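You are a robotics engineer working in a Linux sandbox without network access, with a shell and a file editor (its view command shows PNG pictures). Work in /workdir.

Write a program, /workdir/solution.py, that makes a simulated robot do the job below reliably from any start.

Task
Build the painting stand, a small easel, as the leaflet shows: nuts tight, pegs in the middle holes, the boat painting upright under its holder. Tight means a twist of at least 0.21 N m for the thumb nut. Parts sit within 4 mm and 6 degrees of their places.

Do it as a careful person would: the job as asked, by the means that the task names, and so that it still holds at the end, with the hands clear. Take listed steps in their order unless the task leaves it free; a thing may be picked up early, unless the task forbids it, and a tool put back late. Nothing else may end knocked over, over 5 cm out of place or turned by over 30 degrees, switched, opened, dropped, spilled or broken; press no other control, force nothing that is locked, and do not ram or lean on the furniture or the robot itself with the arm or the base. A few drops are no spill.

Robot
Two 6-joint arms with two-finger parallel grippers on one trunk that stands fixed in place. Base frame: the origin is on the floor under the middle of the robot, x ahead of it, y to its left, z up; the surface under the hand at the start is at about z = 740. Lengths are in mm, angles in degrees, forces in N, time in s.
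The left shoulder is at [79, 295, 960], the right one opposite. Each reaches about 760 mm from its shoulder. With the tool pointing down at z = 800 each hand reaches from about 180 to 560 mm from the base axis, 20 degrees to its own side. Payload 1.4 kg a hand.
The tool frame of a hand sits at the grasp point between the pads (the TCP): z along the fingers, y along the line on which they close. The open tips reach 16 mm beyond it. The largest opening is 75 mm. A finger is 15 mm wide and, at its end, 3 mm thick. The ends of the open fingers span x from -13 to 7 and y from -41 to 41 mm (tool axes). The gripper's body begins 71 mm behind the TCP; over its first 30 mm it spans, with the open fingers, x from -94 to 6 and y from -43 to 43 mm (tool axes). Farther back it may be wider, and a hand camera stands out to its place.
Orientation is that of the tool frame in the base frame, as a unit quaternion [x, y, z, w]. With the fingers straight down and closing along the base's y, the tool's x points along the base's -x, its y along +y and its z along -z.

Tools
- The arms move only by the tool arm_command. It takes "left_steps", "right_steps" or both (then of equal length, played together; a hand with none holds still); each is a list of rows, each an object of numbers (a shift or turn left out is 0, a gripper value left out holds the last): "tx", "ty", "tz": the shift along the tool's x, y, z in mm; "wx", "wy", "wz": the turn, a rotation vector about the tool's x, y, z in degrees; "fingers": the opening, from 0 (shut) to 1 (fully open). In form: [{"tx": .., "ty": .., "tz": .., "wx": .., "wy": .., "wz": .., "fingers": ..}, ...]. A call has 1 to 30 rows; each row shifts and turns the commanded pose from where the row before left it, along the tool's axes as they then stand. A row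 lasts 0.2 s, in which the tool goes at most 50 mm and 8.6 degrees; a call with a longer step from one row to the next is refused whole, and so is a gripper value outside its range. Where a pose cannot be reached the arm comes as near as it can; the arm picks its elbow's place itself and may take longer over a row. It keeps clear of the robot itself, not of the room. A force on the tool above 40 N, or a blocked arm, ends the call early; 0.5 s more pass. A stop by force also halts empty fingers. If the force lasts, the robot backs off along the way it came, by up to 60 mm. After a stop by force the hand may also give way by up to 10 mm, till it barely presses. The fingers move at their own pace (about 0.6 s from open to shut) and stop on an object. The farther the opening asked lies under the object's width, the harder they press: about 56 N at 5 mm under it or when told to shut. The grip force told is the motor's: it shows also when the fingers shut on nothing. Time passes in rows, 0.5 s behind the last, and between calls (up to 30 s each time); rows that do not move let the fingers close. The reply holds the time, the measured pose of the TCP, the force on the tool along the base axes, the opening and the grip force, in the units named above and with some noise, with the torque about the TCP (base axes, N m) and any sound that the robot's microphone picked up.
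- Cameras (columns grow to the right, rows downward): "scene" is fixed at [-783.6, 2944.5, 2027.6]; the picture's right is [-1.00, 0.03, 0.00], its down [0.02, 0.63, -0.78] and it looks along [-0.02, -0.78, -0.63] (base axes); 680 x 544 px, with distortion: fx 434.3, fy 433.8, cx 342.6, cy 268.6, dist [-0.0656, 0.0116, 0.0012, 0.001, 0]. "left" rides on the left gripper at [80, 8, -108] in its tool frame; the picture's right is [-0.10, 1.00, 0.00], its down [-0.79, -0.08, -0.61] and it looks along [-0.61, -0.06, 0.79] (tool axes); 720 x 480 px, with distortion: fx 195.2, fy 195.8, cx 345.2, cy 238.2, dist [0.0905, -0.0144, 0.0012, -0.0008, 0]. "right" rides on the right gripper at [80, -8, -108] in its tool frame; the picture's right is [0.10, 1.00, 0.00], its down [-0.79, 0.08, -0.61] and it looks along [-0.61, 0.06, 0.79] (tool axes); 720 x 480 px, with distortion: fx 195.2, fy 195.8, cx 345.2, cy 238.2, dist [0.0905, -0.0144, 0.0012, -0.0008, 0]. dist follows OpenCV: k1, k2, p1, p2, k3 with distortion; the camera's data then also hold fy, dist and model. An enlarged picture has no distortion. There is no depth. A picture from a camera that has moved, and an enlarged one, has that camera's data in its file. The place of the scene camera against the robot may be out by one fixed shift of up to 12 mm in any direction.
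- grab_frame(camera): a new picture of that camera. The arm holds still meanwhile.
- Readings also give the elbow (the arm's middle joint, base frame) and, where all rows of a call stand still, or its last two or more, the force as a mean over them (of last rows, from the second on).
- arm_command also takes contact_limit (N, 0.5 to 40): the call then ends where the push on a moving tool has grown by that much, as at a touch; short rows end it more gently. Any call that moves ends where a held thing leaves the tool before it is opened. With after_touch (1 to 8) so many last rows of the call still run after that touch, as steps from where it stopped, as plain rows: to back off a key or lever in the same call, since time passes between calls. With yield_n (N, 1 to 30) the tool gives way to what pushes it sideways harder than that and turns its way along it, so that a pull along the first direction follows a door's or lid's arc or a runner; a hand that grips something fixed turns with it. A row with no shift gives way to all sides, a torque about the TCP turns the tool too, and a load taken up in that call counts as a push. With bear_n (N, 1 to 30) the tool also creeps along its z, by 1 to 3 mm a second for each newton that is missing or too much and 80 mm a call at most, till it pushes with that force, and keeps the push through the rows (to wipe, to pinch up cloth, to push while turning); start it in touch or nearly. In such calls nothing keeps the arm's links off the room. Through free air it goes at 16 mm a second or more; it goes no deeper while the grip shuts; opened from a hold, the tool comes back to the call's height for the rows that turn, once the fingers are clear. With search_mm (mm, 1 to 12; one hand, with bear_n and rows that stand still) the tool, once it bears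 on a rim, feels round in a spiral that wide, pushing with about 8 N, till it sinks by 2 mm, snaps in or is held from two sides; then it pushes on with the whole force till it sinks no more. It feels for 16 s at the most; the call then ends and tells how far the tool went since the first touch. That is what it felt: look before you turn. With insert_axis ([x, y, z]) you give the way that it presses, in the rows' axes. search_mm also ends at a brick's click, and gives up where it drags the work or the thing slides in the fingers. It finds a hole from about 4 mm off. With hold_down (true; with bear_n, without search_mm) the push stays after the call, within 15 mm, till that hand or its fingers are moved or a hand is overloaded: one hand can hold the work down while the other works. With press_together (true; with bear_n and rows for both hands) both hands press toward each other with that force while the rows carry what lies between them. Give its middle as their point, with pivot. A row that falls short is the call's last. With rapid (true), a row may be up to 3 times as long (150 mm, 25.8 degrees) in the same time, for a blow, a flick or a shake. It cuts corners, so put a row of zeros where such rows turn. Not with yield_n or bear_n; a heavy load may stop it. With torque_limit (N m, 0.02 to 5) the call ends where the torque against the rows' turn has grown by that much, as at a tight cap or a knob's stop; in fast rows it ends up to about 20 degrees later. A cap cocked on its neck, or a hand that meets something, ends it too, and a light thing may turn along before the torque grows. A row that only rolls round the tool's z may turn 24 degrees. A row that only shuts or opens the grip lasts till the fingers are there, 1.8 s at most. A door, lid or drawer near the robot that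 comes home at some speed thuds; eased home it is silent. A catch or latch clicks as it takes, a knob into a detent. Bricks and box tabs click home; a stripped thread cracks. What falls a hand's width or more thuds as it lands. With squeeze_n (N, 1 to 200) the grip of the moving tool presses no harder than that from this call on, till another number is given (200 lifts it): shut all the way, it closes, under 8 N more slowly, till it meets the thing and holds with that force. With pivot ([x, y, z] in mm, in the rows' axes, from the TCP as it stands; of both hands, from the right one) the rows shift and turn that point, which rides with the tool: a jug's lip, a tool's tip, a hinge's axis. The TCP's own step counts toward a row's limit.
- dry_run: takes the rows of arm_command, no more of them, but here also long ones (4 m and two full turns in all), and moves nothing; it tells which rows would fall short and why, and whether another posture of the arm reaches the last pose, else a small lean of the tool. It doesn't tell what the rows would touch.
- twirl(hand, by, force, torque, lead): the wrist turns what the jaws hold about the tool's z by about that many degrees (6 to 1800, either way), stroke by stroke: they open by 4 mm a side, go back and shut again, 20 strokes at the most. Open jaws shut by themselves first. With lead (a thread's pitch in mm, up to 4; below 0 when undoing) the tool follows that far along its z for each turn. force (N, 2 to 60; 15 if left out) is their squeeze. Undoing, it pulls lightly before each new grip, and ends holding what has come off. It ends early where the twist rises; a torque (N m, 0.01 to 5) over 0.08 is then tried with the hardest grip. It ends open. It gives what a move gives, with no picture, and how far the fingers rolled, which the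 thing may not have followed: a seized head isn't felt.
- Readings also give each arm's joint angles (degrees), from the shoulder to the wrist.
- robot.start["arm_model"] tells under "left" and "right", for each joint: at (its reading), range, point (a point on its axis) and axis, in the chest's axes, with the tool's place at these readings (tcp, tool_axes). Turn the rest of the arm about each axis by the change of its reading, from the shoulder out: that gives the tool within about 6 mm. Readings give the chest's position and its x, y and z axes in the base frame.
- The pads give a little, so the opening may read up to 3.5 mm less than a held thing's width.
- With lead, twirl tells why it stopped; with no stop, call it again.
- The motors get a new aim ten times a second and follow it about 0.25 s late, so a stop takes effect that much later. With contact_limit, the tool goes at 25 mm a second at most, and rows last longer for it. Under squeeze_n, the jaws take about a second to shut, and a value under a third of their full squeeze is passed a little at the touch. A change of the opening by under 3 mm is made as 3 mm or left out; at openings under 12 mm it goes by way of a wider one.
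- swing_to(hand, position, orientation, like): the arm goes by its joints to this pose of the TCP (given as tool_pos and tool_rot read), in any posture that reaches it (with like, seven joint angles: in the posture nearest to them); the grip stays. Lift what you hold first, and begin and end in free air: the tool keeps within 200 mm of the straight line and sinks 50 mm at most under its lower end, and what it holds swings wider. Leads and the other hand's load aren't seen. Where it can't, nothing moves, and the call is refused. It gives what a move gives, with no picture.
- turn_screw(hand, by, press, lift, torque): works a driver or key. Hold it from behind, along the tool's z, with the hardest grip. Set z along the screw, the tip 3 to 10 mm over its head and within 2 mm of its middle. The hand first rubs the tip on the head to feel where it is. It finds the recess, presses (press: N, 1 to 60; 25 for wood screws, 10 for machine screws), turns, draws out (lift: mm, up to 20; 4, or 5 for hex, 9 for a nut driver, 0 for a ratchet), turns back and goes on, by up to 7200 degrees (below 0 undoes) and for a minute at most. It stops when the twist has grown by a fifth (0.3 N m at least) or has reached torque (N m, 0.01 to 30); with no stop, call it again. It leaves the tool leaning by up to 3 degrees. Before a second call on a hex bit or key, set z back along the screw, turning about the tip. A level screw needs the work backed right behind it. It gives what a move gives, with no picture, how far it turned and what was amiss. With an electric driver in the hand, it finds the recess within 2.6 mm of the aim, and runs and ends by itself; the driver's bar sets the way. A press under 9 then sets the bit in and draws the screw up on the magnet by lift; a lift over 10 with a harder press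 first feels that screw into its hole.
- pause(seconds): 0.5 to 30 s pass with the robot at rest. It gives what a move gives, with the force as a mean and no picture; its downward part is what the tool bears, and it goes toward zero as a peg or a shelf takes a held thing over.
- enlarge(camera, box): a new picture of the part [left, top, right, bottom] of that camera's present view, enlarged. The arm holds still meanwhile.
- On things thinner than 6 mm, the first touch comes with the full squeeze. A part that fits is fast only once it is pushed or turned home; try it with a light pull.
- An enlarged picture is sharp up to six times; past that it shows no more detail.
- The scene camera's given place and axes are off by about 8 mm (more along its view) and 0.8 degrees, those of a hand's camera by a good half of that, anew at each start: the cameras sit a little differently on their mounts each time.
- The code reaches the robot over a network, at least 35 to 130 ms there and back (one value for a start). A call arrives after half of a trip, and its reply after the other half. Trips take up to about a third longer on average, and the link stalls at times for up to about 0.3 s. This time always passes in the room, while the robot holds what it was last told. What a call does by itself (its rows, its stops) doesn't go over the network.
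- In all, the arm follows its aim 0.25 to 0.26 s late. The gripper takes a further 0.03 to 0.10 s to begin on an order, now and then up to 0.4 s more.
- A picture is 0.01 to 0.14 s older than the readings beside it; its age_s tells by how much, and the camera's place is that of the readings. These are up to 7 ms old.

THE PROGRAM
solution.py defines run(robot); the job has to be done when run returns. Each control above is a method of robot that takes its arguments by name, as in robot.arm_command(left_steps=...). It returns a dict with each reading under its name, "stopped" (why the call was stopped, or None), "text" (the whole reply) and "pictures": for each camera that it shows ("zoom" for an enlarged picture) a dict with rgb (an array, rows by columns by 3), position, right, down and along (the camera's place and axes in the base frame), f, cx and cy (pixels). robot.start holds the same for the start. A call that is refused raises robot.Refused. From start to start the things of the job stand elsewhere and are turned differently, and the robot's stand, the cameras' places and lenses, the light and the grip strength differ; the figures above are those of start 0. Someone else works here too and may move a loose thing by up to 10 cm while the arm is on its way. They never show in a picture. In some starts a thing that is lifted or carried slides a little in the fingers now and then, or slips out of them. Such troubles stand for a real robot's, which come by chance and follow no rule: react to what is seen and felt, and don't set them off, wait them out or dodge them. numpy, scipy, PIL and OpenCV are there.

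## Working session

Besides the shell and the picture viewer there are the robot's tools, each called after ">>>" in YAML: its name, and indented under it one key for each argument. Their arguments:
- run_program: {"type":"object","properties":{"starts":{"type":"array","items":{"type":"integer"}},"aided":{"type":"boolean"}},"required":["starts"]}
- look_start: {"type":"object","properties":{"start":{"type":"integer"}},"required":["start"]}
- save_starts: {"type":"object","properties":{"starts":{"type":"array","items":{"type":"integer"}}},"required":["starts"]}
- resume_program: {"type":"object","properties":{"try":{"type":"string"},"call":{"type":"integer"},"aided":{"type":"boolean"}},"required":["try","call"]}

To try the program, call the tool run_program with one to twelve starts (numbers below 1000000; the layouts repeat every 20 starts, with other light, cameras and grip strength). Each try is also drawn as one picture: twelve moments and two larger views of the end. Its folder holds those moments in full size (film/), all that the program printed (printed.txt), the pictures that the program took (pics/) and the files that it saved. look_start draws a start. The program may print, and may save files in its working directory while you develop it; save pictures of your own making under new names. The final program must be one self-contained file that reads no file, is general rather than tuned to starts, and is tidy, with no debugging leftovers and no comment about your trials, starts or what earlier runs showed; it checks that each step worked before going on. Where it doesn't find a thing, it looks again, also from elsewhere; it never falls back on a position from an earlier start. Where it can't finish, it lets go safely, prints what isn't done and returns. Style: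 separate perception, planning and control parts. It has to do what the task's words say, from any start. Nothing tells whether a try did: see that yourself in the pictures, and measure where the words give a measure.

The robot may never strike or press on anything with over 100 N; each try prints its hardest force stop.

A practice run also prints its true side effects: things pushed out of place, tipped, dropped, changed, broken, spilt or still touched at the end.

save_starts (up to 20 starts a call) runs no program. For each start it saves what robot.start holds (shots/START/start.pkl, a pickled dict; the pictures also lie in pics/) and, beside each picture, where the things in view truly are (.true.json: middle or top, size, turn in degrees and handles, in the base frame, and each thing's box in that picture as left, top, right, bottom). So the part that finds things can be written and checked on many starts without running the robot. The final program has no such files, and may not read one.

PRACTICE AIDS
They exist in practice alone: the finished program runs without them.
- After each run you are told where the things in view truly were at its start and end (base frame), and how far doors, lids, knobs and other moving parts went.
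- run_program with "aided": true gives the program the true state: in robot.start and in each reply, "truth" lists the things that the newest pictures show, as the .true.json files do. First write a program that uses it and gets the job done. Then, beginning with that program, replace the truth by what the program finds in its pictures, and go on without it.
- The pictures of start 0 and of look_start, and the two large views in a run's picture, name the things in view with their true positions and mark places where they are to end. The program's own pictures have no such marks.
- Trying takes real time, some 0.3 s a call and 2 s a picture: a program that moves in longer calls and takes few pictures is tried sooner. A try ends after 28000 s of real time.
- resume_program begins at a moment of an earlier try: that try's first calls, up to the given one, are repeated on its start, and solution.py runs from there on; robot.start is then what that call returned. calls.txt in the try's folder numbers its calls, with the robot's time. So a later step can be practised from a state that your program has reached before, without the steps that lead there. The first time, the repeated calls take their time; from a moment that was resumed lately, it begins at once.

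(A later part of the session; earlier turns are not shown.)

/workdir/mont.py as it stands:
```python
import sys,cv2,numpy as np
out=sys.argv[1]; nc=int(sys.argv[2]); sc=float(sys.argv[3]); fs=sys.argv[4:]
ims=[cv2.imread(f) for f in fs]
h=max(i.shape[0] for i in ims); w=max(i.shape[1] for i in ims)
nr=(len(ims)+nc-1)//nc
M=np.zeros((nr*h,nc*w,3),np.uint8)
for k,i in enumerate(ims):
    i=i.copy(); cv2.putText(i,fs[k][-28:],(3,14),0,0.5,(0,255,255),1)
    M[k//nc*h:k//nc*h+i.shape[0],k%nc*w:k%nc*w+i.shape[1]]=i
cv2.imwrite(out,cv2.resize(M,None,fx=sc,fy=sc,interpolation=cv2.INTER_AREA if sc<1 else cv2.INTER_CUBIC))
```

```bash
cd /workdir && awk '/CP mast/{f=1} /CP right peg/{f=0} f' runs/044_start42/log.txt | grep -v '^    \[' | cut -c1-150; awk '/CP ledge/{f=1} /CP painting/{f=0} f' runs/044_start42/log.txt | cut -c1-150 | sed -n 8,46p
```

```text
CP mast call=1079 t=1723
[1079] take peg right m=10.7 last=True at [ 491. -253.  766.] z=[ 5.  0. -9.] w=20.0 skew=0
  s137 r peg 0.65/95 [-1.6  1.1 -1.4 -0.5  0.  -0. ] x2 
  s138 r peg* 0.57/75 [ 0.2 -0.6  0.7 -1.   1.   0.4] x2 
  width 18.6
  s139 r peg* 0.63/76 [-0.3  0.5  1.1  0.3 -0.   0. ] x1 
  s140 r base 0.48/139 [ 0.4 -0.9  0.9  1.2  0.2  0.3] peg* 0.62/77 [-0.  -0.  -0.  -0.1 -0.  -0. ] x3 
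  s141 l base 0.55/541 [ 1.  -1.   0.8  0.1 -0.  -0.4] peg* 0.32/55 [ 2.6 -1.5 -3.8  0.   0.8 -0.4] peg* 0.29/57 [ 1.  -1.9 -5.5 -0.   0.8 -0.1] x1 NO
  s142 l base 0.41/715 [ 0.  -0.1 -0.3  0.4 -0.1 -0.1] peg* 0.42/64 [ 3.  -3.1 -2.9  0.9 -0.  -0.2] x18 
  s143 l base 0.43/493 [ 0.7 -0.6  0.   0.1 -0.2 -0.2] peg* 0.40/87 [ 1.1  1.2 -0.9  0.  -0.   0.1] x6 
  s144 r peg* 0.54/59 [-1.1  0.8  1.5 -0.3 -1.1 -0.2] x5 
  s145 r base 0.50/138 [ 2.3  0.3 -0.2  0.4  0.1  0.1] peg* 0.56/59 [-0.3  0.3  0.4 -0.1 -0.5 -0.2] x2 
  pushed -3.6 
  s146 r base 0.49/315 [-0.5 -3.8  0.9  0.1  0.  -0.3] peg 0.51/92 [-1.4  2.2  0.7  0.1  1.4  1.6] x5 
result peg [-1.6  3.9 -1. ] [-0.1  1.3  0.4]
CP left peg call=1126 t=1802
[1126] take peg right m=9.3 last=True at [ 488. -192.  763.] z=[ 6.  0. -8.] w=20.0 skew=0
  s147 r peg 0.65/101 [-0.8 -0.1 -2.3 -0.4 -0.  -0. ] x1 
  s148 r peg* 0.51/58 [ 0.3 -0.3 -0.4 -0.2  0.8 -0. ] x1 
  width 18.6
  s149 r peg* 0.50/59 [-0.2  0.1  0.8 -0.   0.   0. ] x0 
  s150 r base 0.58/118 [-1.9  1.3 -0.2  0.3 -0.5 -0.3] peg* 0.53/58 [-0.  -0.   0.   0.  -0.1 -0. ] x3 
  s151 l base 0.31/538 [ 2.   3.3 -2.6 -0.6  0.4 -0.1] peg* 0.40/57 [-0.8  2.5 -1.3 -0.2  0.2  0.3] x7 
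  s152 l base 0.48/576 [-2.8 -2.1  0.2  0.2 -0.1  0.4] peg* 0.72/55 [-0.1  0.7 -0.2 -0.1  0.4  0.1] x22 
  s153 r peg* 0.49/47 [-0.1  0.9  0.  -2.1 -0.3  0.1] x1 
  s154 r base 0.64/165 [ 0.5 -1.6  0.4  0.4 -0.1 -0.1] peg* 0.52/45 [-0.1  0.1  0.2 -0.2 -0.1  0.1] x1 
  pushed -2.8 
  s155 r base 0.59/311 [-1.3 -2.1  0.2  0.  -0.1  0.3] peg 0.39/89 [-0.6  0.3  1.5 -1.7 -2.   0.3] x3 
result peg [ 0.1  3.  -1.2] [-1.1 -1.5  0.2]
  s171 r base 0.47/263 [-0.4  0.8  1.  -0.2 -0.1 -0.1] painting* 0.54/129 [-0.4 -0.2  0.1 -0.1 -0.1 -0. ] x1 
  s172 l base 0.39/1038 [-0.3 -1.2 -1.2  0.2  0.5  0.3] painting* 0.62/153 [ 2.   0.7 -1.9 -0.  -0.7  0.5] x5 
  s173 l base 0.44/1120 [-0.7  0.6 -1.3 -0.1 -0.6 -0.5] painting* 0.64/131 [-1.6  1.6 -1.6  0.2 -0.5  0.1] x16 
    [ 0.3  0.9 10. ] 0 [0.7 0.  0.3]
    [-0.4 -0.1  4.8] 0 [1.6 1.5 1.4]
    [ 0.2 -0.1  2.4] 0 [ 1.4  0.2 -0.5]
    [-1.2  0.8  0.2] 0 [ 0.2 -0.8 -1. ]
    [-1.3  1.6  0.2] 0 [ 0.1 -0.2  1.2]
    [-1.4  1.  -0.4] 2 [ 0.4 -1.4  3.5]
    [-1.3  1.6 -0.8] 3 [-0.8 -0.9  3.5]
  s174 r painting* 0.34/51 [-0.   0.3  0.4 -0.2 -0.1  0.1] painting* 0.37/52 [ 6.9  0.8 -4.2 -0.4 -4.1  0.3] x-1 NO
  s175 r base 0.54/136 [-0.2  1.1 -0.5 -0.5 -0.2 -0.6] painting* 0.34/48 [ 3.8  0.7 -2.3 -0.6 -2.3  0.2] painting* 0.34/51 [ 6.4  1.  -4.  -0.4 -4.   
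  s176 l base 0.45/1059 [-0.9  0.4  0.1  0.2 -0.2  0.4] painting* 0.75/147 [ 0.2  0.8  0.6 -0.  -0.7  0. ] x1 
  pushed 0.9 
  s177 l base 0.43/1073 [ 1.1 -0.8 -0.3 -0.1 -0.1 -0.2] painting* 0.69/129 [ 0.2  0.7 -0.5  0.2  0.3  0.3] x2 
  s178 l base 0.44/1002 [-1.8  0.8  1.   0.3  0.1  0.2] painting* 0.61/118 [ 0.1 -1.   1.1  0.1  0.1  0.7] x30 
  centre [-2.   1.8  1. ]
    [-1.3  0.5  1.1] 0 [0.9 0.5 1.2]
    [-1.2  0.1  0.2] 2 [1.3 0.2 3.3]
    [-1.4  0.1 -0.4] 3 [ 2.4 -1.2  4.7]
  s179 r painting* 0.34/51 [ 1.9  0.1 -1.8 -0.6 -1.8  0.1] painting* 0.36/50 [ 2.8  0.1 -2.3 -0.5 -3.6  0.1] x-1 NO
  s180 r base 0.51/132 [ 0.9 -0.1 -0.8 -0.3 -0.1 -0.1] painting* 0.33/49 [ 1.5  0.2 -1.7 -0.6 -1.6  0. ] painting* 0.34/49 [ 3.2  0.2 -2.7 -0.5 -3.7  
  s181 l base 0.39/1104 [-0.6  0.2  1.   0.4  0.3  0.4] painting* 0.69/124 [-0.1 -1.1  2.  -0.5 -0.   0.9] x4 
  s182 l base 0.43/1068 [ 0.4 -0.7 -0.9 -0.2 -0.3 -0.2] painting* 0.65/109 [-0.2  2.1 -1.5  0.   0.3 -0. ] x5 
  s183 l base 0.43/999 [-1.9  1.1  0.7  0.2 -0.1  0.1] painting* 0.61/118 [ 0.1 -0.8  0.8 -0.   0.1  0.7] x33 
  centre [-3.9  0.6  1.1]
    [-1.2  1.2  1.8] 0 [-0.1 -2.   2.6]
    [-1.3  0.4  1. ] 2 [0.6 0.1 2.8]
    [-0.9  0.5  0.3] 3 [ 1.3 -1.9  3.5]
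  s184 r painting* 0.36/72 [-2.1 -0.9  0.5 -1.  -0.  -0.1] painting* 0.39/49 [ 3.9  0.1 -3.4 -0.5 -4.1  0.1] x-1 NO
  s185 r base 0.43/147 [ 1.7 -0.1 -1.2 -0.5 -0.4  0.2] painting* 0.34/70 [-4.8 -1.3  2.3 -1.1  1.5 -0.2] painting* 0.36/68 [-7.9 -1.5  4.2 -0.9 -0.9 -
  s186 l base 0.39/1123 [-1.1  1.9 -1.  -0.1 -0.  -0.2] painting* 0.68/123 [-0.7 -1.9  1.3 -0.7  0.1  0.8] x4 
  s187 l base 0.45/1051 [ 0.9 -3.8  2.3  0.7  0.3  0.1] painting* 0.59/155 [ 2.4 -0.1 -1.1  1.3 -0.2 -0.4] x12 
  s188 l base 0.45/841 [ 0.8  0.9 -1.2  0.3  0.  -0. ] painting* 0.46/117 [-0.8  1.6 -0.1  0.1  0.4  0.2] x30 
  centre [-3.4  2.4  1.3]
    [-2.6  2.1  1.9] 0 [ 1.2 -0.4  0.1]
    [-1.9  1.   0.7] 2 [-0.1  0.2  1. ]
    [-2.6  1.2  1.3] 1 [ 0.6 -1.   1.6]
    [-1.7  0.8  0.4] 3 [-0.8  0.2  2.1]
```

```bash
cd /workdir && python3 mont.py v/a.png 3 0.6 runs/044_start42/s1{37,38,47,48,49,50}.jpg
```

```text
(no output)
```

View /workdir/v/a.png

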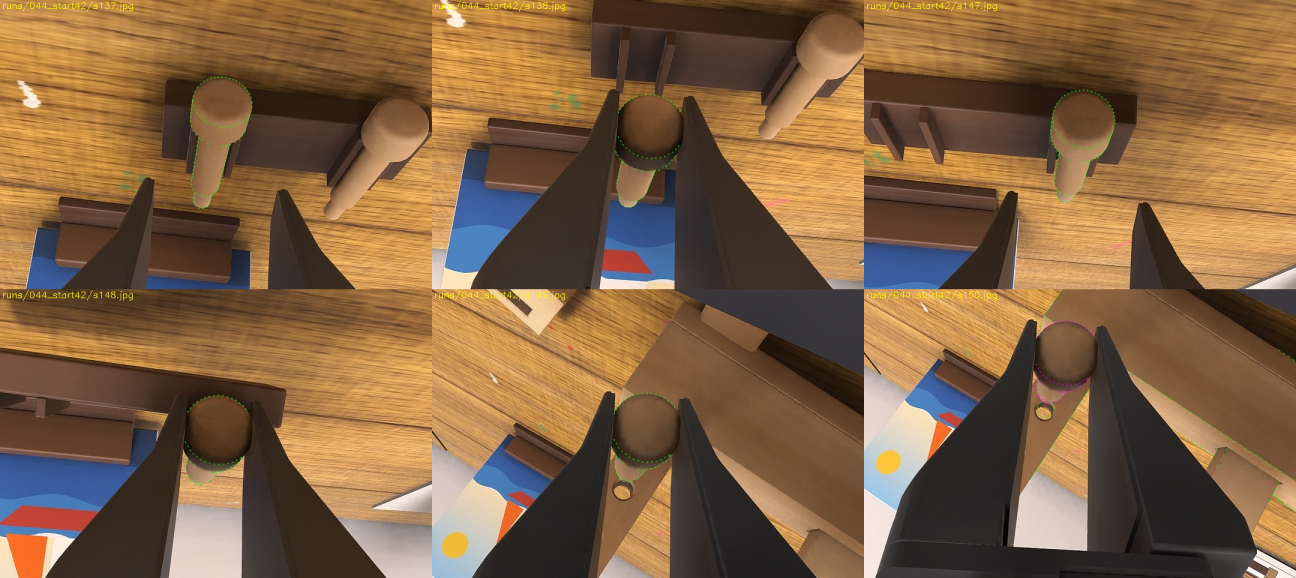

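```bash
cd /workdir && python3 mont.py v/a.png 2 1.0 runs/044_start42/s14{7,8}.jpg; grep -h "take peg" runs/04[0-4]*/log.txt | cut -d' ' -f4- | cut -c1-90 | head -40
```

```text
right m=12.9 last=False at [ 312. -324.  768.] z=[  2.   0. -10.] w=20.0 skew=0
left m=11.7 last=True at [287. 159. 760.] z=[  1.  -0. -10.] w=20.0 skew=0
right m=11.5 last=True at [ 320. -384.  768.] z=[  2.   0. -10.] w=20.0 skew=0
left m=10.5 last=True at [ 261. -168.  770.] z=[  0.   0. -10.] w=20.0 skew=0
right m=10.9 last=True at [ 265. -229.  770.] z=[  0.   0. -10.] w=20.0 skew=0
left m=12.5 last=True at [ 371. -186.  763.] z=[ 4. -3. -9.] w=20.0 skew=0
right m=11.5 last=True at [ 404. -134.  768.] z=[  1.  -1. -10.] w=20.0 skew=0
right m=11.8 last=False at [ 280. -274.  770.] z=[ -0.   0. -10.] w=20.0 skew=0
right m=10.8 last=True at [ 388. -261.  761.] z=[ 0.  4. -9.] w=20.0 skew=0
right m=11.5 last=True at [ 297. -333.  768.] z=[  2.   1. -10.] w=20.0 skew=0
left m=11.0 last=True at [ 370. -182.  766.] z=[ 4. -3. -9.] w=20.0 skew=0
right m=10.7 last=True at [ 404. -132.  769.] z=[  1.  -1. -10.] w=20.0 skew=0
right m=10.7 last=True at [ 357. -266.  768.] z=[ 5.  0. -9.] w=20.0 skew=0
right m=11.1 last=True at [ 362. -327.  767.] z=[ 3.  0. -9.] w=20.0 skew=0
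right m=10.3 last=False at [ 295. -334.  769.] z=[  2.   1. -10.] w=20.0 skew=0
right m=8.8 last=True at [ 466. -319.  761.] z=[ 4. -2. -9.] w=20.0 skew=0
right m=8.9 last=True at [ 279. -275.  770.] z=[  0.   0. -10.] w=20.0 skew=0
right m=10.5 last=True at [ 454. -349.  766.] z=[ 6. -0. -8.] w=20.0 skew=0
right m=10.7 last=True at [ 459. -410.  769.] z=[  2.  -0. -10.] w=20.0 skew=0
right m=10.5 last=True at [ 369. -348.  766.] z=[ 6.  0. -8.] w=20.0 skew=0
right m=10.7 last=True at [ 371. -286.  770.] z=[  2.   0. -10.] w=20.0 skew=0
right m=10.7 last=True at [ 491. -253.  766.] z=[ 5.  0. -9.] w=20.0 skew=0
right m=9.3 last=True at [ 488. -192.  763.] z=[ 6.  0. -8.] w=20.0 skew=0
left m=11.1 last=True at [ 353. -126.  767.] z=[ 3. -1. -9.] w=20.0 skew=0
right m=9.5 last=True at [374. -69. 768.] z=[  2.  -1. -10.] w=20.0 skew=0
right m=10.5 last=True at [ 367. -347.  766.] z=[ 6.  0. -8.] w=20.0 skew=0
right m=10.7 last=True at [ 370. -286.  770.] z=[  2.   0. -10.] w=20.0 skew=0
right m=10.5 last=True at [ 456. -348.  766.] z=[ 6. -0. -8.] w=20.0 skew=0
right m=10.7 last=True at [ 461. -409.  770.] z=[  2.   0. -10.] w=20.0 skew=0
right m=12.1 last=False at [ 319. -383.  769.] z=[  2.   0. -10.] w=20.0 skew=0
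left m=11.0 last=True at [289. 121. 762.] z=[  1.   0. -10.] w=20.0 skew=0
right m=10.7 last=True at [ 311. -323.  770.] z=[  2.   0. -10.] w=20.0 skew=0
```

View /workdir/v/a.png

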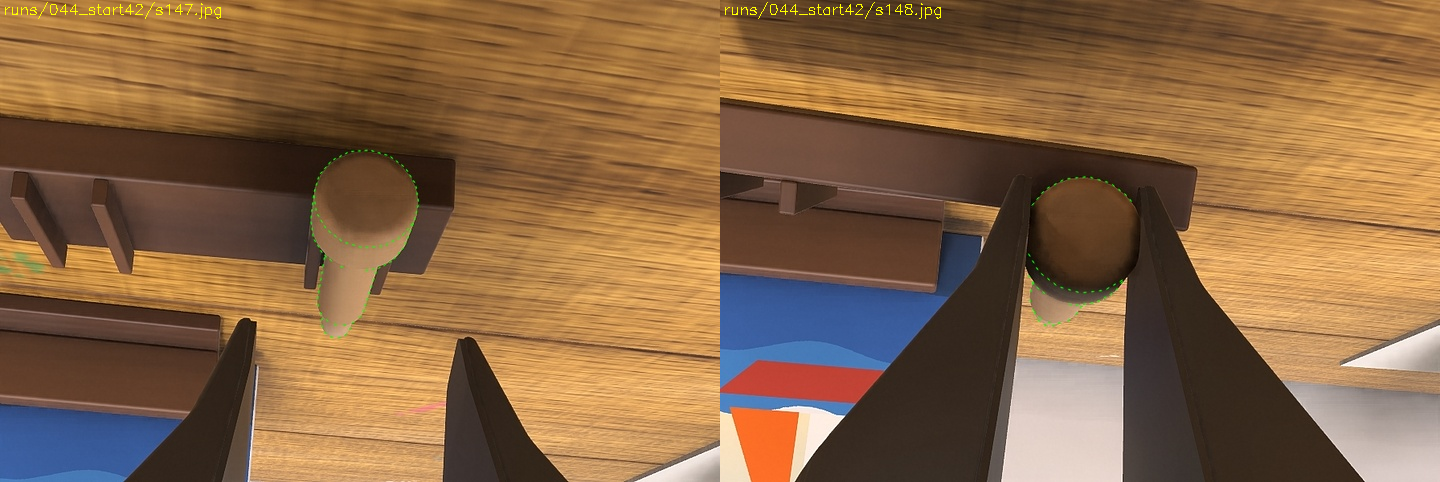

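```bash
cd /workdir && awk '/CP rail/{f=1} f' runs/044_start46/log.txt | cut -c1-150 | head -56; echo; awk '/CP left upright/{f=1} /put_away/{f=0} f' runs/044_start42/log.txt | cut -c1-130 | awk '/^    \[/{n++; if(n%4) next} {print}' | head -70
```

```text
CP rail call=225 t=360
[225] take nut right m=4.2 last=True at [ 460. -215.  760.] z=[ 2. -6. -8.] w=28.0 skew=0
  s41 r nut 0.85/106 [ 0.6 -1.8 -1.3 -0.4 -0.3  0.6] x2 
  s42 r nut* 0.68/95 [ 0.6 -1.5 -0.2 -1.  -0.4 -0. ] x0 
  width 26.6
  s43 r nut* 0.83/98 [ 0.3 -0.6 -0.3  0.7  0.2 -0. ] x0 
  s44 r base 0.50/215 [ 0.4 -2.8  1.4 -1.  -0.1  0.1] nut* 0.84/83 [ 0.2 -0.3 -0.2 -0.   0.  -0.1] x3 
  s45 r base 0.47/148 [ 4.2  0.4  1.8  0.8 -0.8 -0.8] nut* 0.80/66 [ 0.4 -1.  -0.4 -0.1 -0.1 -0. ] x8 
    [-0.4  0.2  6.2] 0 [-2.8  2.8  2. ]
    [-1.1  0.7  6. ] 0 [-2.9  2.7  2. ]
    [ 0.9 -0.9  5. ] 2 [11.2 -6.7 -4.9]
    [ 0.6 -1.4  4.5] 4 [-1.2  1.   3.9]
  s46 r nut* 0.85/98 [-0.4  0.9  0.3  0.   0.1 -0.1] x0 
  s47 r base 0.50/203 [-1.9 -1.2 -1.3 -0.2  0.1  0.7] nut* 0.84/69 [ 0.3 -0.8 -0.3 -0.1 -0.1 -0. ] x2 
  pushed 6.4 
  s48 r base 0.49/230 [-1.9  1.4  0.2 -0.3  0.1 -0.6] nut* 0.85/76 [ 0.  -0.  -0.  -0.   0.1 -0.1] x4 
  s49 r base 0.55/209 [ 0.7  2.3 -0.4 -0.2 -0.  -0. ] nut* 0.86/81 [-0.1  0.1  0.  -0.1  0.1 -0. ] x2 
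   pull 6.7 7.1 -5.587648368536146
    [-0.3 -2.6  7.5] 0 [-14.1   4.1   9.5]
    [ 0.5 -2.9  6.2] 2 [ 4.8 -1.7  0.5]
    [ 0.2 -2.4  6.5] 1 [-2.3 -0.8  4.3]
    [-0.1 -2.9  5.9] 3 [-1.2 -1.1  4.7]
    [-0.1 -3.2  5.7] 4 [-2.2  0.   6.1]
  s50 r base 0.52/209 [ 0.2 -2.   0.1 -0.9 -0.1  0. ] nut 0.09/98 [-2.2 -1.3  0.7 -3.2  2.2 -0.3] nut 0.21/88 [-19.5   0.9 -10.9   5.3   0.4   0.5] x2
  s51 l base 0.40/324 [ 4.5 -0.8 -2.   0.5  0.7 -0.4] nut 0.08/54 [-4.2  6.5  0.3  2.3 -2.9 -0.1] nut 0.08/47 [ 1.3  0.2  0.2  1.3 -1.3  0.1] x9 NO
  s52 l base 0.57/412 [-3.3  0.3 -2.7 -0.6 -0.3  0.5] nut 0.51/53 [-2.2  1.5  4.8 14.6  3.3 -0.1] x57 
Trouble: the nut has not stayed on its stud
  s53 l base 0.55/904 [-0.7 -0.5  3.   0.  -0.4  0. ] x6 
  s54 r base 0.56/184 [ 0.2 -0.5 -0.1 -0.2  0.2  0.3] nut 0.09/77 [3.5 0.3 1.2 0.4 1.5 0.4] nut 0.13/81 [-14.7   0.2   8.9  -1.6   1.7  -0.3] x1 NO
  s55 l base 0.55/418 [-0.1  1.3  0.3  0.5 -0.1 -0.4] nut 0.02/54 [ 0.1  0.6  2.  -0.   0.3 -0. ] nut 0.66/31 [  1.9  -6.3 -13.7   1.   -0.4  -0. ] x2
  s56 l base 0.59/461 [-1.2  1.6  1.3 -0.2 -0.3  0.2] nut 0.10/70 [-0.2  1.1  1.9  0.3  0.3 -0.1] nut 0.25/68 [10.2  1.5 18.1  0.6  5.2 -0.3] x9 NO
  s57 l base 0.44/734 [-0.3  0.   0.4  0.2 -0.1  0. ] nut 0.09/89 [-4.8 -3.6  6.2 -0.3  0.3  0.1] nut 0.13/97 [ -3.3 -16.1   5.7  -3.4  -0.8   0.5] x2
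Trouble: the nut does not show on the easel
  s58 l base 0.55/899 [ 0.1 -0.8  0.1 -0.2  0.1  0.1] x1 
[315] search nut[350. 114. 974.]
  s59 l nut 0.44/86 [-1.7 -3.6  3.4  0.1 -0.3 -0.3] nut 0.50/86 [-2.2 -4.1  4.4 -1.5 -2.3 -2.4] x-1 NO
[319] take nut right m=4.2 last=True at [ 278. -320.  760.] z=[ 1. -6. -8.] w=28.0 skew=0
  s60 r nut 0.84/108 [ 1.9 -0.9 -1.  -0.4 -0.2 -0.7] x1 
  s61 r nut* 0.67/94 [ 0.1 -1.7 -0.1 -1.5 -0.2 -0. ] x1 
  width 26.6
  s62 r nut* 0.81/99 [ 0.3 -0.8 -0.5  0.8 -0.1  0.1] x0 
  s63 r base 0.43/211 [-0.1 -1.1  0.1 -0.6  0.3 -0.2] nut* 0.82/81 [ 0.3 -1.4 -0.5  0.1  0.   0. ] x3 
  s64 r base 0.30/169 [ 0.3  0.9 -0.1  0.1 -0.2 -0.1] base 0.30/168 [ 0.3  0.9 -0.   0.1 -0.2 -0. ] nut* 0.79/79 [-0.1  0.1 -0.  -0.  -0.   0. ] x0 NO
    [ 0.8 -0.5  7.1] 0 [ 3.  -1.7 -2.2]
    [-0.9  0.6  6.8] 0 [-2.3  1.7  1.4]
    [0.1 0.  6.1] 2 [-0.2  0.4  1.8]
    [-0.7 -0.5  5.8] 4 [-3.4  3.   7. ]
  s65 r nut* 0.75/99 [-0.   1.3  0.5 -0.3 -0.7  0. ] x1 
  s66 r base 0.42/253 [-5.8 -1.7 -3.6  0.2  1.3 -0.5] nut* 0.75/67 [ 0.2 -0.3 -0.1 -0.2 -0.5 -0. ] x6 
  pushed 8.4 
  s67 r base 0.42/210 [ 4.6  1.2  3.2 -0.3 -0.9  0.5] nut* 0.81/81 [ 0.2 -1.5 -0.7  0.4  0.3  0.1] x10 
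  s68 r base 0.34/169 [ 1.   0.4  0.5 -0.1 -0.3 -0.3] base 0.34/169 [ 1.1  0.4  0.5 -0.1 -0.3 -0.3] nut* 0.74/79 [-0.   0.7  0.3 -0.2 -0.4 -0. ] x1 NO
    [ 0.8 -0.1  7.9] 0 [-1.7  1.9  1.2]
    [-2.2 -0.   7.1] 0 [-2.5  2.4  1.6]
    [-1.8 -0.6  6.7] 2 [-7.2  7.6  7.4]
    [-1.8 -0.9  5.7] 4 [-1.6  1.8  5.3]

CP left upright call=123 t=198
[123] take upright left m=8.5 last=True at [454. 329. 760.] z=[ 0.  5. -9.] w=24.0 skew=0
  s19 l upright 0.12/229 [ 8.9 -0.1 -0.3  0.1 -0.1 -0.4] upright 0.50/205 [ 24.4  -1.4 -23.3   0.2   0.3   0.6] x15 
  s20 l upright* 0.53/106 [-0.2  0.6 -1.6 -2.5  0.7 -0.1] x1 
  width 23.4
  s21 l upright* 0.33/118 [ 0.3  5.1 -0.6 -2.9  0.2  0.2] upright* 0.40/130 [  0.6   8.5 -18.3  -3.7   0.3  -0.1] x-1 NO
  s22 l base 0.64/169 [ 1.8 -2.5  1.4 -0.6 -0.3 -0.4] upright* 0.47/125 [ 0.1  1.7 -0.1  1.5 -0.   0. ] x5 
  s23 r base 0.47/634 [-2.3 -0.6 -1.8  0.1  0.2  0.6] upright* 0.36/176 [-4.3 -0.1 -1.7  0.6 -0.1  1. ] x8 
  s24 r base 0.34/433 [-1.2 -1.1 -0.1  0.3 -0.4 -0. ] upright* 0.55/42 [ 0.2 -1.7 -1.5  0.2 -0.1 -0. ] x14 
    [ 6.5  5.7 64.2] 6 [1.1 0.9 9.4]
    wiggle 2.5 [ 6.3  5.  64.1] 7.8
  s25 l upright* 0.33/115 [ 0.9  3.6 -0.1 -4.8  0.5 -0. ] upright* 0.38/127 [ 1.1  5.8 -0.7 -6.2  0.7 -0.2] x-1 NO
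  s26 l base 0.57/273 [-0.1  0.2  0.1 -0.4 -0.1 -0.4] upright* 0.45/113 [ 0.6  1.3  0.2 -2.3  0.4 -0.1] x2 
  pushed 65.2 astray
  s27 l base 0.58/275 [-0.  -0.2  0.2 -0.1 -0.  -0. ] upright* 0.46/111 [ 0.1  1.  -0.2 -0.6  0.1 -0.2] x0 
  s28 r base 0.47/611 [ 0.5  0.8 -0.1  0.4  0.2  0.5] upright* 0.38/176 [-1.7  1.2  0.6  1.4 -0.5  0.3] x11 
  s29 r base 0.36/442 [-0.8 -1.7  0.   0.3 -0.3  0.2] upright* 0.62/50 [-1.1 -1.6 -4.8  0.5 -0.2  0.1] x70 
    [ 9.2  7.2 63.8] 6 [-0.5  1.8  7.9]
    wiggle 2.5 [ 9.2  5.7 63.6] 9.3
  s30 l upright* 0.31/116 [ 0.8  1.1  0.  -6.   0.2  0. ] upright* 0.32/121 [ 1.   3.3 -0.5 -7.6  0.4  0.1] x-1 NO
  s31 l base 0.58/282 [-0.5 -1.8  1.3 -0.2 -0.3 -0.5] upright* 0.45/117 [ 0.6 -0.1 -0.  -4.3  0.2  0.1] x4 
  pushed 63.5 astray
  s32 l base 0.59/285 [-0.  -0.3  0.2 -0.1 -0.1 -0. ] upright* 0.42/119 [ 0.1  0.9 -0.2 -1.   0.1  0. ] x1 
  s33 r base 0.47/623 [ 1.7  3.7 -1.6  0.2  0.3  0.2] upright* 0.39/168 [-0.3  1.8  0.8  0.7 -0.2  0.2] x9 
  s34 r base 0.37/411 [-1.5 -0.2 -1.8  0.4 -0.5 -0. ] upright* 0.59/39 [-0.5 -1.2 -4.   0.4 -0.2 -0.1] x36 
  [196] stopped: stopped in row 3 (left hand): the arm was blocked; the commanded pose is now the measured one
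    [ 1.9 -3.5 64.6] 4 [1.5 1.9 5.7]
    wiggle 2.5 [ 1.1 -4.3 63.8] 5.1
  s35 l upright* 0.30/115 [ 0.2 -0.9  0.4 -6.4 -0.  -0. ] upright* 0.31/122 [ 0.2 -0.3  0.2 -7.6 -0.  -0.1] x-1 NO
  s36 l base 0.61/200 [-2.6 -0.5  0.2  0.1 -0.  -0.3] upright* 0.43/123 [ 0.1 -1.9  0.1 -5.7 -0.  -0. ] x5 
  pushed 65.3 astray
  s37 l base 0.67/188 [-0.1  0.2 -0.1  0.   0.   0. ] upright* 0.43/123 [ 0.1  0.4 -0.1 -0.2 -0.  -0. ] x0 
  s38 r base 0.47/572 [ 1.7 -0.7  0.1 -0.1  0.   0.5] upright* 0.36/177 [-1.1  0.1  0.9 -0.6  0.2  0.2] x5 
  s39 r base 0.39/515 [-2.1 -0.9 -1.8  0.1 -0.2  0. ] upright* 0.49/127 [ 0.1 -1.8 -0.9  0.1  0.   0.1] x15 
    [ 8.  21.  99.4] 0 [ 0.7  0.9 -1.8]
    [-10.2  -5.1 119.4] 5 [-0.1 -0.4  1.1]
    [-10.2  -4.1 112.7] 5 [ 0.1 -0.2  0.3]
    [-11.   -3.4 103.9] 5 [ 0.  -0.3  0.9]
    [-12.   -2.   97.9] 5 [ 0.1 -0.3  0.8]
    [-10.5  -0.3  91.9] 5 [0.3 1.5 0.3]
    [-10.7  -0.6  89.2] 5 [-0.2 -1.   1.4]
    [-10.5   0.7  84.7] 5 [4.9 2.7 2.2]
    [-10.6   1.7  80.7] 5 [ 1.3 -0.2  0.1]
    [-10.9   2.1  77.5] 5 [-0.4 -0.4  0. ]
    [-10.1   2.3  76.3] 5 [-0.2  0.   0.2]
    [-10.    2.3  74.5] 5 [ 1.  -0.  -0.1]
    [-9.9  2.8 74.1] 5 [ 0.9 -0.8 -0.1]
    [-10.6   2.7  72.3] 5 [-0.3 -0.6  0.4]
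    [-11.7   2.8  69.7] 5 [ 0.  -0.6  0.1]
    [-8.   3.7 70.4] 5 [ 1.2 -0.7  0.3]
    [-9.3  4.1 67.8] 5 [-0.2  0.6 -0.1]
    [-9.8  3.6 66. ] 5 [-0.8 -0.8  0.4]
  s40 l upright* 0.25/129 [ 0.4 -2.1  2.5 -6.3  0.1 -0.1] upright* 0.33/128 [  0.2  -1.   -0.3 -14.   -0.1  -0.1] x-1 NO
  s41 l base 0.00/0 [ 0.  0.  0.  0.  0. -0.] upright* 0.25/117 [ 0.1  0.2  2.6 -4.2  0.2 -0. ] upright* 0.33/101 [ 0.3 -9.3  4.3 
  s42 r base 0.54/66 [ 0.1 -0.2 -1.8  0.1 -0.1 -0. ] upright* 0.11/202 [-4.3 -7.5  1.8  0.7 -0.2  0.3] upright* 0.14/200 [ -1.1 -1
  s43 r base 0.50/549 [ 0.9 -0.7  2.  -0.1  0.3 -0. ] upright* 0.05/169 [ 1.1 -6.  -2.1  0.7 -0.3  0.1] upright* 0.05/171 [ 0.2 10
  s44 r base 0.39/188 [ 0.1  1.8 -0.5 -0.7  0.4 -0.4] upright* 0.05/136 [ 0.6 -5.1 -3.8 -0.3  0.1  0.1] upright* 0.17/155 [  0.3 -
  pushed 115.2 astray
  s45 l base 0.00/0 [ 0.  0. -0.  0.  0. -0.] upright* 0.28/124 [ 0.6 -2.2  2.1 -6.1  0.3 -0.1] upright* 0.30/122 [  0.   -2.5   0
  s46 r base 0.46/530 [ 1.5 -0.1  1.9  0.1 -0.2  0.1] upright* 0.00/0 [-0. -0. -0.  0.  0.  0.] x1 NO
  s47 r base 0.50/675 [-1.5  0.4 -1.   0.2  0.1 -0.1] upright* 0.16/21 [ 0.6 -2.8 -2.9 -2.4 -0.  -0.1] x5 NO
  s48 r base 0.67/579 [-1.  -0.7 -0.5  0.1  0.1  0.1] upright* 0.00/0 [ 0.4  0.8 -0.2  0.4 -0.  -0. ] x3 NO
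  s49 r base 0.34/512 [-2.3 -0.1 -1.5  0.1 -0.1  0.2] upright* 0.00/0 [-0.  0. -0.  0. -0.  0.] x12 NO
Trouble: the upright and its place cannot be seen together
```

```bash
cd /workdir && grep -h "pull\|Trouble: the nut\|twists" runs/04[0-4]*/log.txt | cut -c1-60 | awk '/pull/{printf "(%s %s %.0f) ",$2,$3,$4; next} /twists/{print "OK"; next} {print}' | grep -v "^OK$\|not where" | cut -c1-200; python3 mont.py v/a.png 3 0.6 runs/044_start46/s{45,47,48,49,50,52}.jpg
```

```text
(5.2 5.3 -6) OK
(7.5 8.0 -5) OK
(6.4 4.6 -6) OK
(5.1 5.9 -3) OK
(6.3 10.0 -4) (5.6 6.0 -6) OK
(4.8 5.2 -4) OK
(5.7 5.7 -5) OK
(4.9 7.3 -6) (6.5 7.6 -5) OK
(5.4 5.0 -5) OK
(4.8 5.5 -4) OK
(5.5 7.4 -1) OK
(-0.2 1.1 -2) Trouble: the nut has slipped out of the fingers
Trouble: the nut is not to be found
(7.1 13.0 -2) (5.8 4.7 -5) OK
(7.3 7.9 -7) OK
(6.3 6.7 1) OK
Trouble: the nut has not stayed on the easel
Trouble: the nut is not to be found
Trouble: the nut is not to be found
Trouble: the nut is not to be found
Trouble: the nut is not to be found
Trouble: the nut is not to be found
Trouble: the nut is not to be found
(5.2 4.8 -7) OK
Trouble: the nut is not to be found
Trouble: the nut is not to be found
Trouble: the nut is not to be found
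Trouble: the nut is not to be found
(6.7 7.5 -5) OK
(5.2 7.8 -1) (7.8 8.3 -6) OK
(6.3 6.7 -6) OK
(5.1 5.0 -6) OK
(6.5 6.9 -7) OK
(4.2 4.9 -7) OK
(5.3 5.3 1) OK
(6.5 11.7 -4) (6.6 8.8 -4) (6.8 12.2 -4) (6.9 11.8 -1) (6.3 8.4 -5) (5.9 6.5 -6) OK
(4.4 5.4 -3) OK
(4.6 5.4 0) OK
(6.7 7.1 -6) Trouble: the nut has not stayed on its stud
Trouble: the nut does not show on the easel
(5.3 5.1 -7) OK
(7.5 16.9 -5) (6.7 6.9 -8) OK
(4.4 4.7 -5) OK
(5.1 5.6 -1) OK
(5.5 6.7 -2) OK
(6.1 6.4 -7) OK
(5.3 6.0 -6) OK
```

View /workdir/v/a.png

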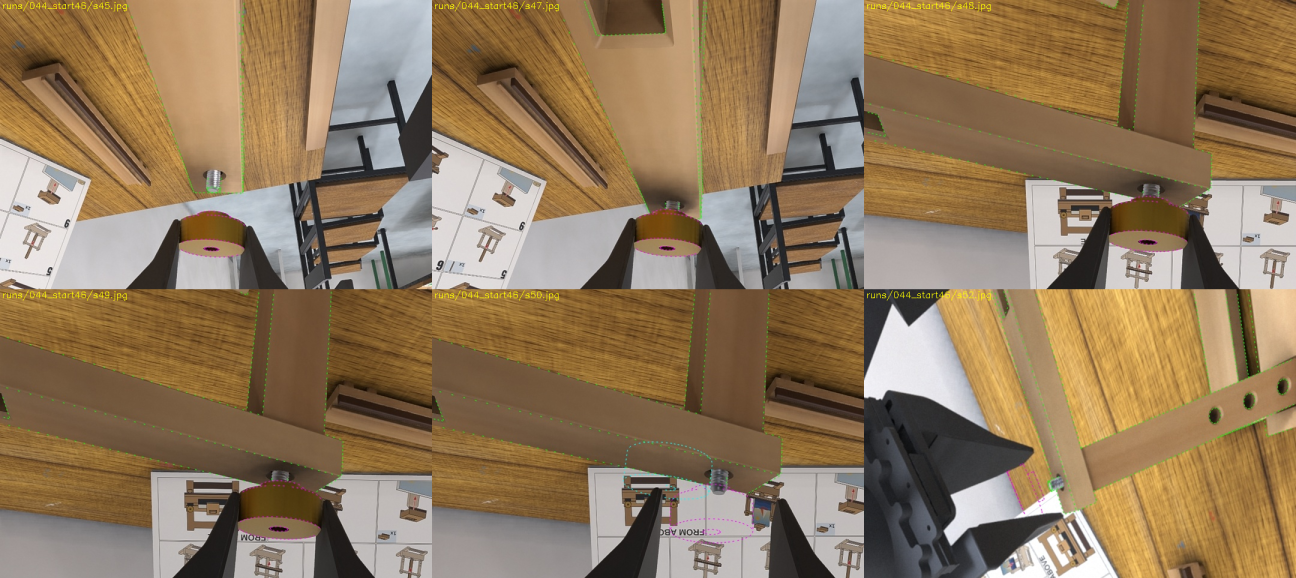

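```bash
cd /workdir && for s in 57 53; do awk '/CP painting/{f=1} f' runs/044_start$s/log.txt | cut -c1-160 | tail -22; done
```

```text
  s142 r base 0.61/201 [ 0.6  3.3 -3.8  1.7  0.3  0.8] holder* 0.75/256 [-0.  -0.   0.  -0.1 -0.  -0. ] x14 
  s143 l base 0.33/219 [-2.8 -5.3  0.5 -0.4  0.2  1.2] base 0.33/218 [-4.3 -6.8  1.2 -0.6  0.4  1.6] holder* 0.60/163 [ 1.8 -0.2 -2.1  0.2 -0.2 -0.6] x4 NO
  s144 l base 0.23/369 [-1.6 -1.2  2.8 -0.5 -0.4  0.1] base 0.20/351 [-14.   -1.3   8.1  -0.5  -0.2   0.9] holder* 0.22/96 [ 0.3 -2.9  0.8  0.1 -0.1 -0.2] holde
  s145 l base 0.47/308 [-2.6  3.2  0.1  1.7  0.   0.5] holder* 0.46/165 [-1.8  1.2 -0.9  0.2  0.   0.4] x15 
  s146 l base 0.34/194 [ 0.6 -2.8  1.8 -1.2 -0.3 -1.5] base 0.29/181 [-3.2 -2.7  1.1 -1.2  0.4 -1.8] holder* 0.61/97 [ 2.5 -4.   2.1 -0.1 -0.2  0.4] x26 NO
    [-0.   0.3 36.9] 0 [-1.2  1.2  2. ]
    [-0.4  0.4 33.4] 0 [-0.2  1.5  1. ]
    [-0.6  1.  31.3] 0 [-0.3  2.4  2.7]
    [ 0.2  0.6 26.1] 0 [ 2.4 -2.  -1.7]
    [ 0.  -0.5 18.5] 0 [ 3.2 -2.5 -4.3]
    [ 0.1 -0.9  6.8] 0 [-0.1  1.6  0.8]
    [-0.   0.1  3.4] 0 [-1.7  1.8  2.8]
    [0.2 0.  3.4] 0 [-0.8  1.1  2.2]
    [ 0.9 -0.8  2.4] 2 [ 1.7 -3.  -1.7]
    [ 0.2 -1.1  1.9] 4 [0.5 0.1 3.9]
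  s147 r holder* 0.73/254 [-0.3  0.2  0.4 -0.1  0.1  0.1] x0 
  s148 r base 0.50/241 [-1.4 -2.7  2.5 -1.   0.6  1.5] holder* 0.73/215 [-0.   0.1 -0.  -0.   0.   0.1] x7 
  pushed 1.5 
  s149 r base 0.46/224 [-1.   1.2 -1.4  1.5  0.1 -1. ] holder 0.70/244 [ 0.2  2.1 -1.3 -4.2 -0.1 -1.7] x18 
result holder [ 0.9  3.6 -0.9] [-5.3 -0.3 -0.7]
CP holder call=1011 t=1744
BUILT
  s156 r holder* 0.66/254 [-0.1  0.1 -0.9 -1.8 -0.1  0.2] x1 
  s157 r base 0.71/225 [ 0.8  3.2 -0.6  1.3 -0.1  0.6] holder* 0.66/241 [-0.   0.   0.  -0.  -0.   0.1] x5 
  s158 l base 0.51/296 [-0.7  1.2 -0.9  1.6 -0.5 -0.2] holder* 0.45/163 [-0.1 -2.  -1.7  0.2 -0.2 -0.5] x14 
  s159 l base 0.42/229 [-0.9 -2.2 -0.9 -1.3  0.8  1.2] holder* 0.43/120 [ 0.4 -1.  -0.3  0.1  0.3  1.3] x55 
    [ 0.1  0.1 37.2] 0 [-0.6  1.9  1.7]
    [-0.4 -0.  35. ] 0 [-1.8  1.3  3.2]
    [ 0.   0.5 33.4] 0 [-1.   0.8  2.1]
    [-0.3  1.5 31.1] 0 [-0.7  0.3  0.3]
    [-0.2  1.1 27.8] 0 [0.  1.2 1.8]
    [-0.4  0.5 18.4] 0 [-0.8  1.8  0.5]
    [ 0.8 -0.3  5.5] 0 [-0.8  3.2  1.1]
    [ 0.1 -0.4  1.7] 0 [-1.6  1.7  0.1]
    [-0.1 -0.4  0.8] 0 [0.4 0.9 0.5]
    [-0.2 -0.8  0.3] 2 [1.1 0.2 0.4]
    [-0.4 -1.5 -0.3] 4 [-2.2  1.5  7.2]
  s160 r holder* 0.68/232 [-0.1  0.7  0.2  0.   0.   0.1] x0 
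  s161 r base 0.46/230 [-0.9 -3.1  1.5  1.  -0.1 -0.7] holder* 0.67/199 [ 0.   0.2 -0.1  0.   0.   0. ] x7 
  pushed -0.3 
  s162 r base 0.56/226 [-0.1  2.3 -0.8  0.2  0.6  1.1] holder 0.63/228 [ 0.5  5.5 -0.8 -4.8  0.1  0.1] x17 
result holder [-0.1  3.2 -1.3] [-4.9 -0.2 -1. ]
CP holder call=1076 t=2112
BUILT
```

```bash
cd /workdir && ls shots/0 shots/0/pics 2>/dev/null | head -20; python3 - <<'E'
import json,glob
f=sorted(glob.glob('/workdir/shots/0/pics/*.true.json'))
for g in f[:1]:
    d=json.load(open(g)); print(type(d), len(d))
    L=d if isinstance(d,list) else d.get('things',d)
    for t in L: print(json.dumps(t)[:260])
E
python3 mont.py v/a.png 2 1.0 runs/044_start57/s14{8,9}.jpg
```

```text
shots/0:
pics
start.pkl

shots/0/pics:
000_left.json
000_left.png
000_left.true.json
000_right.json
000_right.png
000_right.true.json
000_scene.json
000_scene.png
000_scene.true.json
<class 'dict'> 2
{"name": "easel base", "centre": [449.0, 26.0, 775.0], "size": [250.0, 220.0, 69.0], "yaw": 176.0, "tilt": 0, "foot_top_z": [740.0, 809.0], "box": [164, 149, 318, 260]}
{"name": "easel upright", "centre": [367.0, 372.0, 749.0], "size": [24.0, 18.0, 211.0], "yaw": -14.0, "tilt": 90, "foot_top_z": [740.0, 758.0], "box": [372, 135, 500, 171]}
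{"name": "ledge peg", "centre": [440.0, -197.0, 758.0], "size": [20.0, 20.0, 75.0], "yaw": -88.0, "tilt": 90, "foot_top_z": [747.0, 769.0], "box": [124, 204, 162, 238]}
{"name": "easel upright", "centre": [450.0, 296.0, 749.0], "size": [24.0, 18.0, 211.0], "yaw": 4.0, "tilt": 90, "foot_top_z": [740.0, 758.0], "box": [336, 185, 444, 215]}
{"name": "ledge peg", "centre": [442.0, -258.0, 758.0], "size": [20.0, 20.0, 75.0], "yaw": -88.0, "tilt": 90, "foot_top_z": [747.0, 769.0], "box": [91, 208, 134, 241]}
{"name": "easel mast", "centre": [298.0, 349.0, 746.0], "size": [30.0, 12.0, 310.0], "yaw": 0.0, "tilt": 90, "foot_top_z": [740.0, 752.0], "box": [322, 70, 549, 133]}
{"name": "cross rail", "centre": [516.0, 345.0, 747.0], "size": [236.0, 24.0, 14.0], "yaw": -83.0, "tilt": 0, "foot_top_z": [740.0, 754.0], "box": [356, 207, 468, 240]}
{"name": "canvas ledge", "centre": [589.0, 315.0, 755.0], "size": [250.0, 44.0, 30.0], "yaw": -88.0, "tilt": 0, "foot_top_z": [740.0, 770.0], "box": [342, 236, 451, 265]}
{"name": "canvas holder", "centre": [311.0, -219.0, 751.0], "size": [56.0, 52.0, 23.0], "yaw": -168.0, "tilt": 0, "foot_top_z": [740.0, 763.0], "box": [28, 130, 109, 180]}
{"name": "boat painting", "centre": [652.0, -179.0, 836.0], "size": [130.0, 16.0, 180.0], "yaw": -101.0, "tilt": 0, "foot_top_z": [746.0, 926.0], "box": [128, 279, 235, 358]}
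{"name": "thumb nut", "centre": [276.0, -151.0, 747.0], "size": [28.0, 28.0, 14.0], "yaw": -84.0, "tilt": 0, "foot_top_z": [740.0, 754.0], "box": [76, 114, 110, 138]}
{"name": "thumb nut", "centre": [670.0, -296.0, 747.0], "size": [28.0, 28.0, 14.0], "yaw": -91.0, "tilt": 0, "foot_top_z": [740.0, 754.0], "box": [168, 286, 181, 295]}
{"name": "peg rest", "centre": [437.0, -227.0, 749.0], "size": [100.0, 36.0, 18.0], "yaw": -88.0, "tilt": 0, "foot_top_z": [740.0, 758.0], "box": [109, 207, 166, 230]}
```

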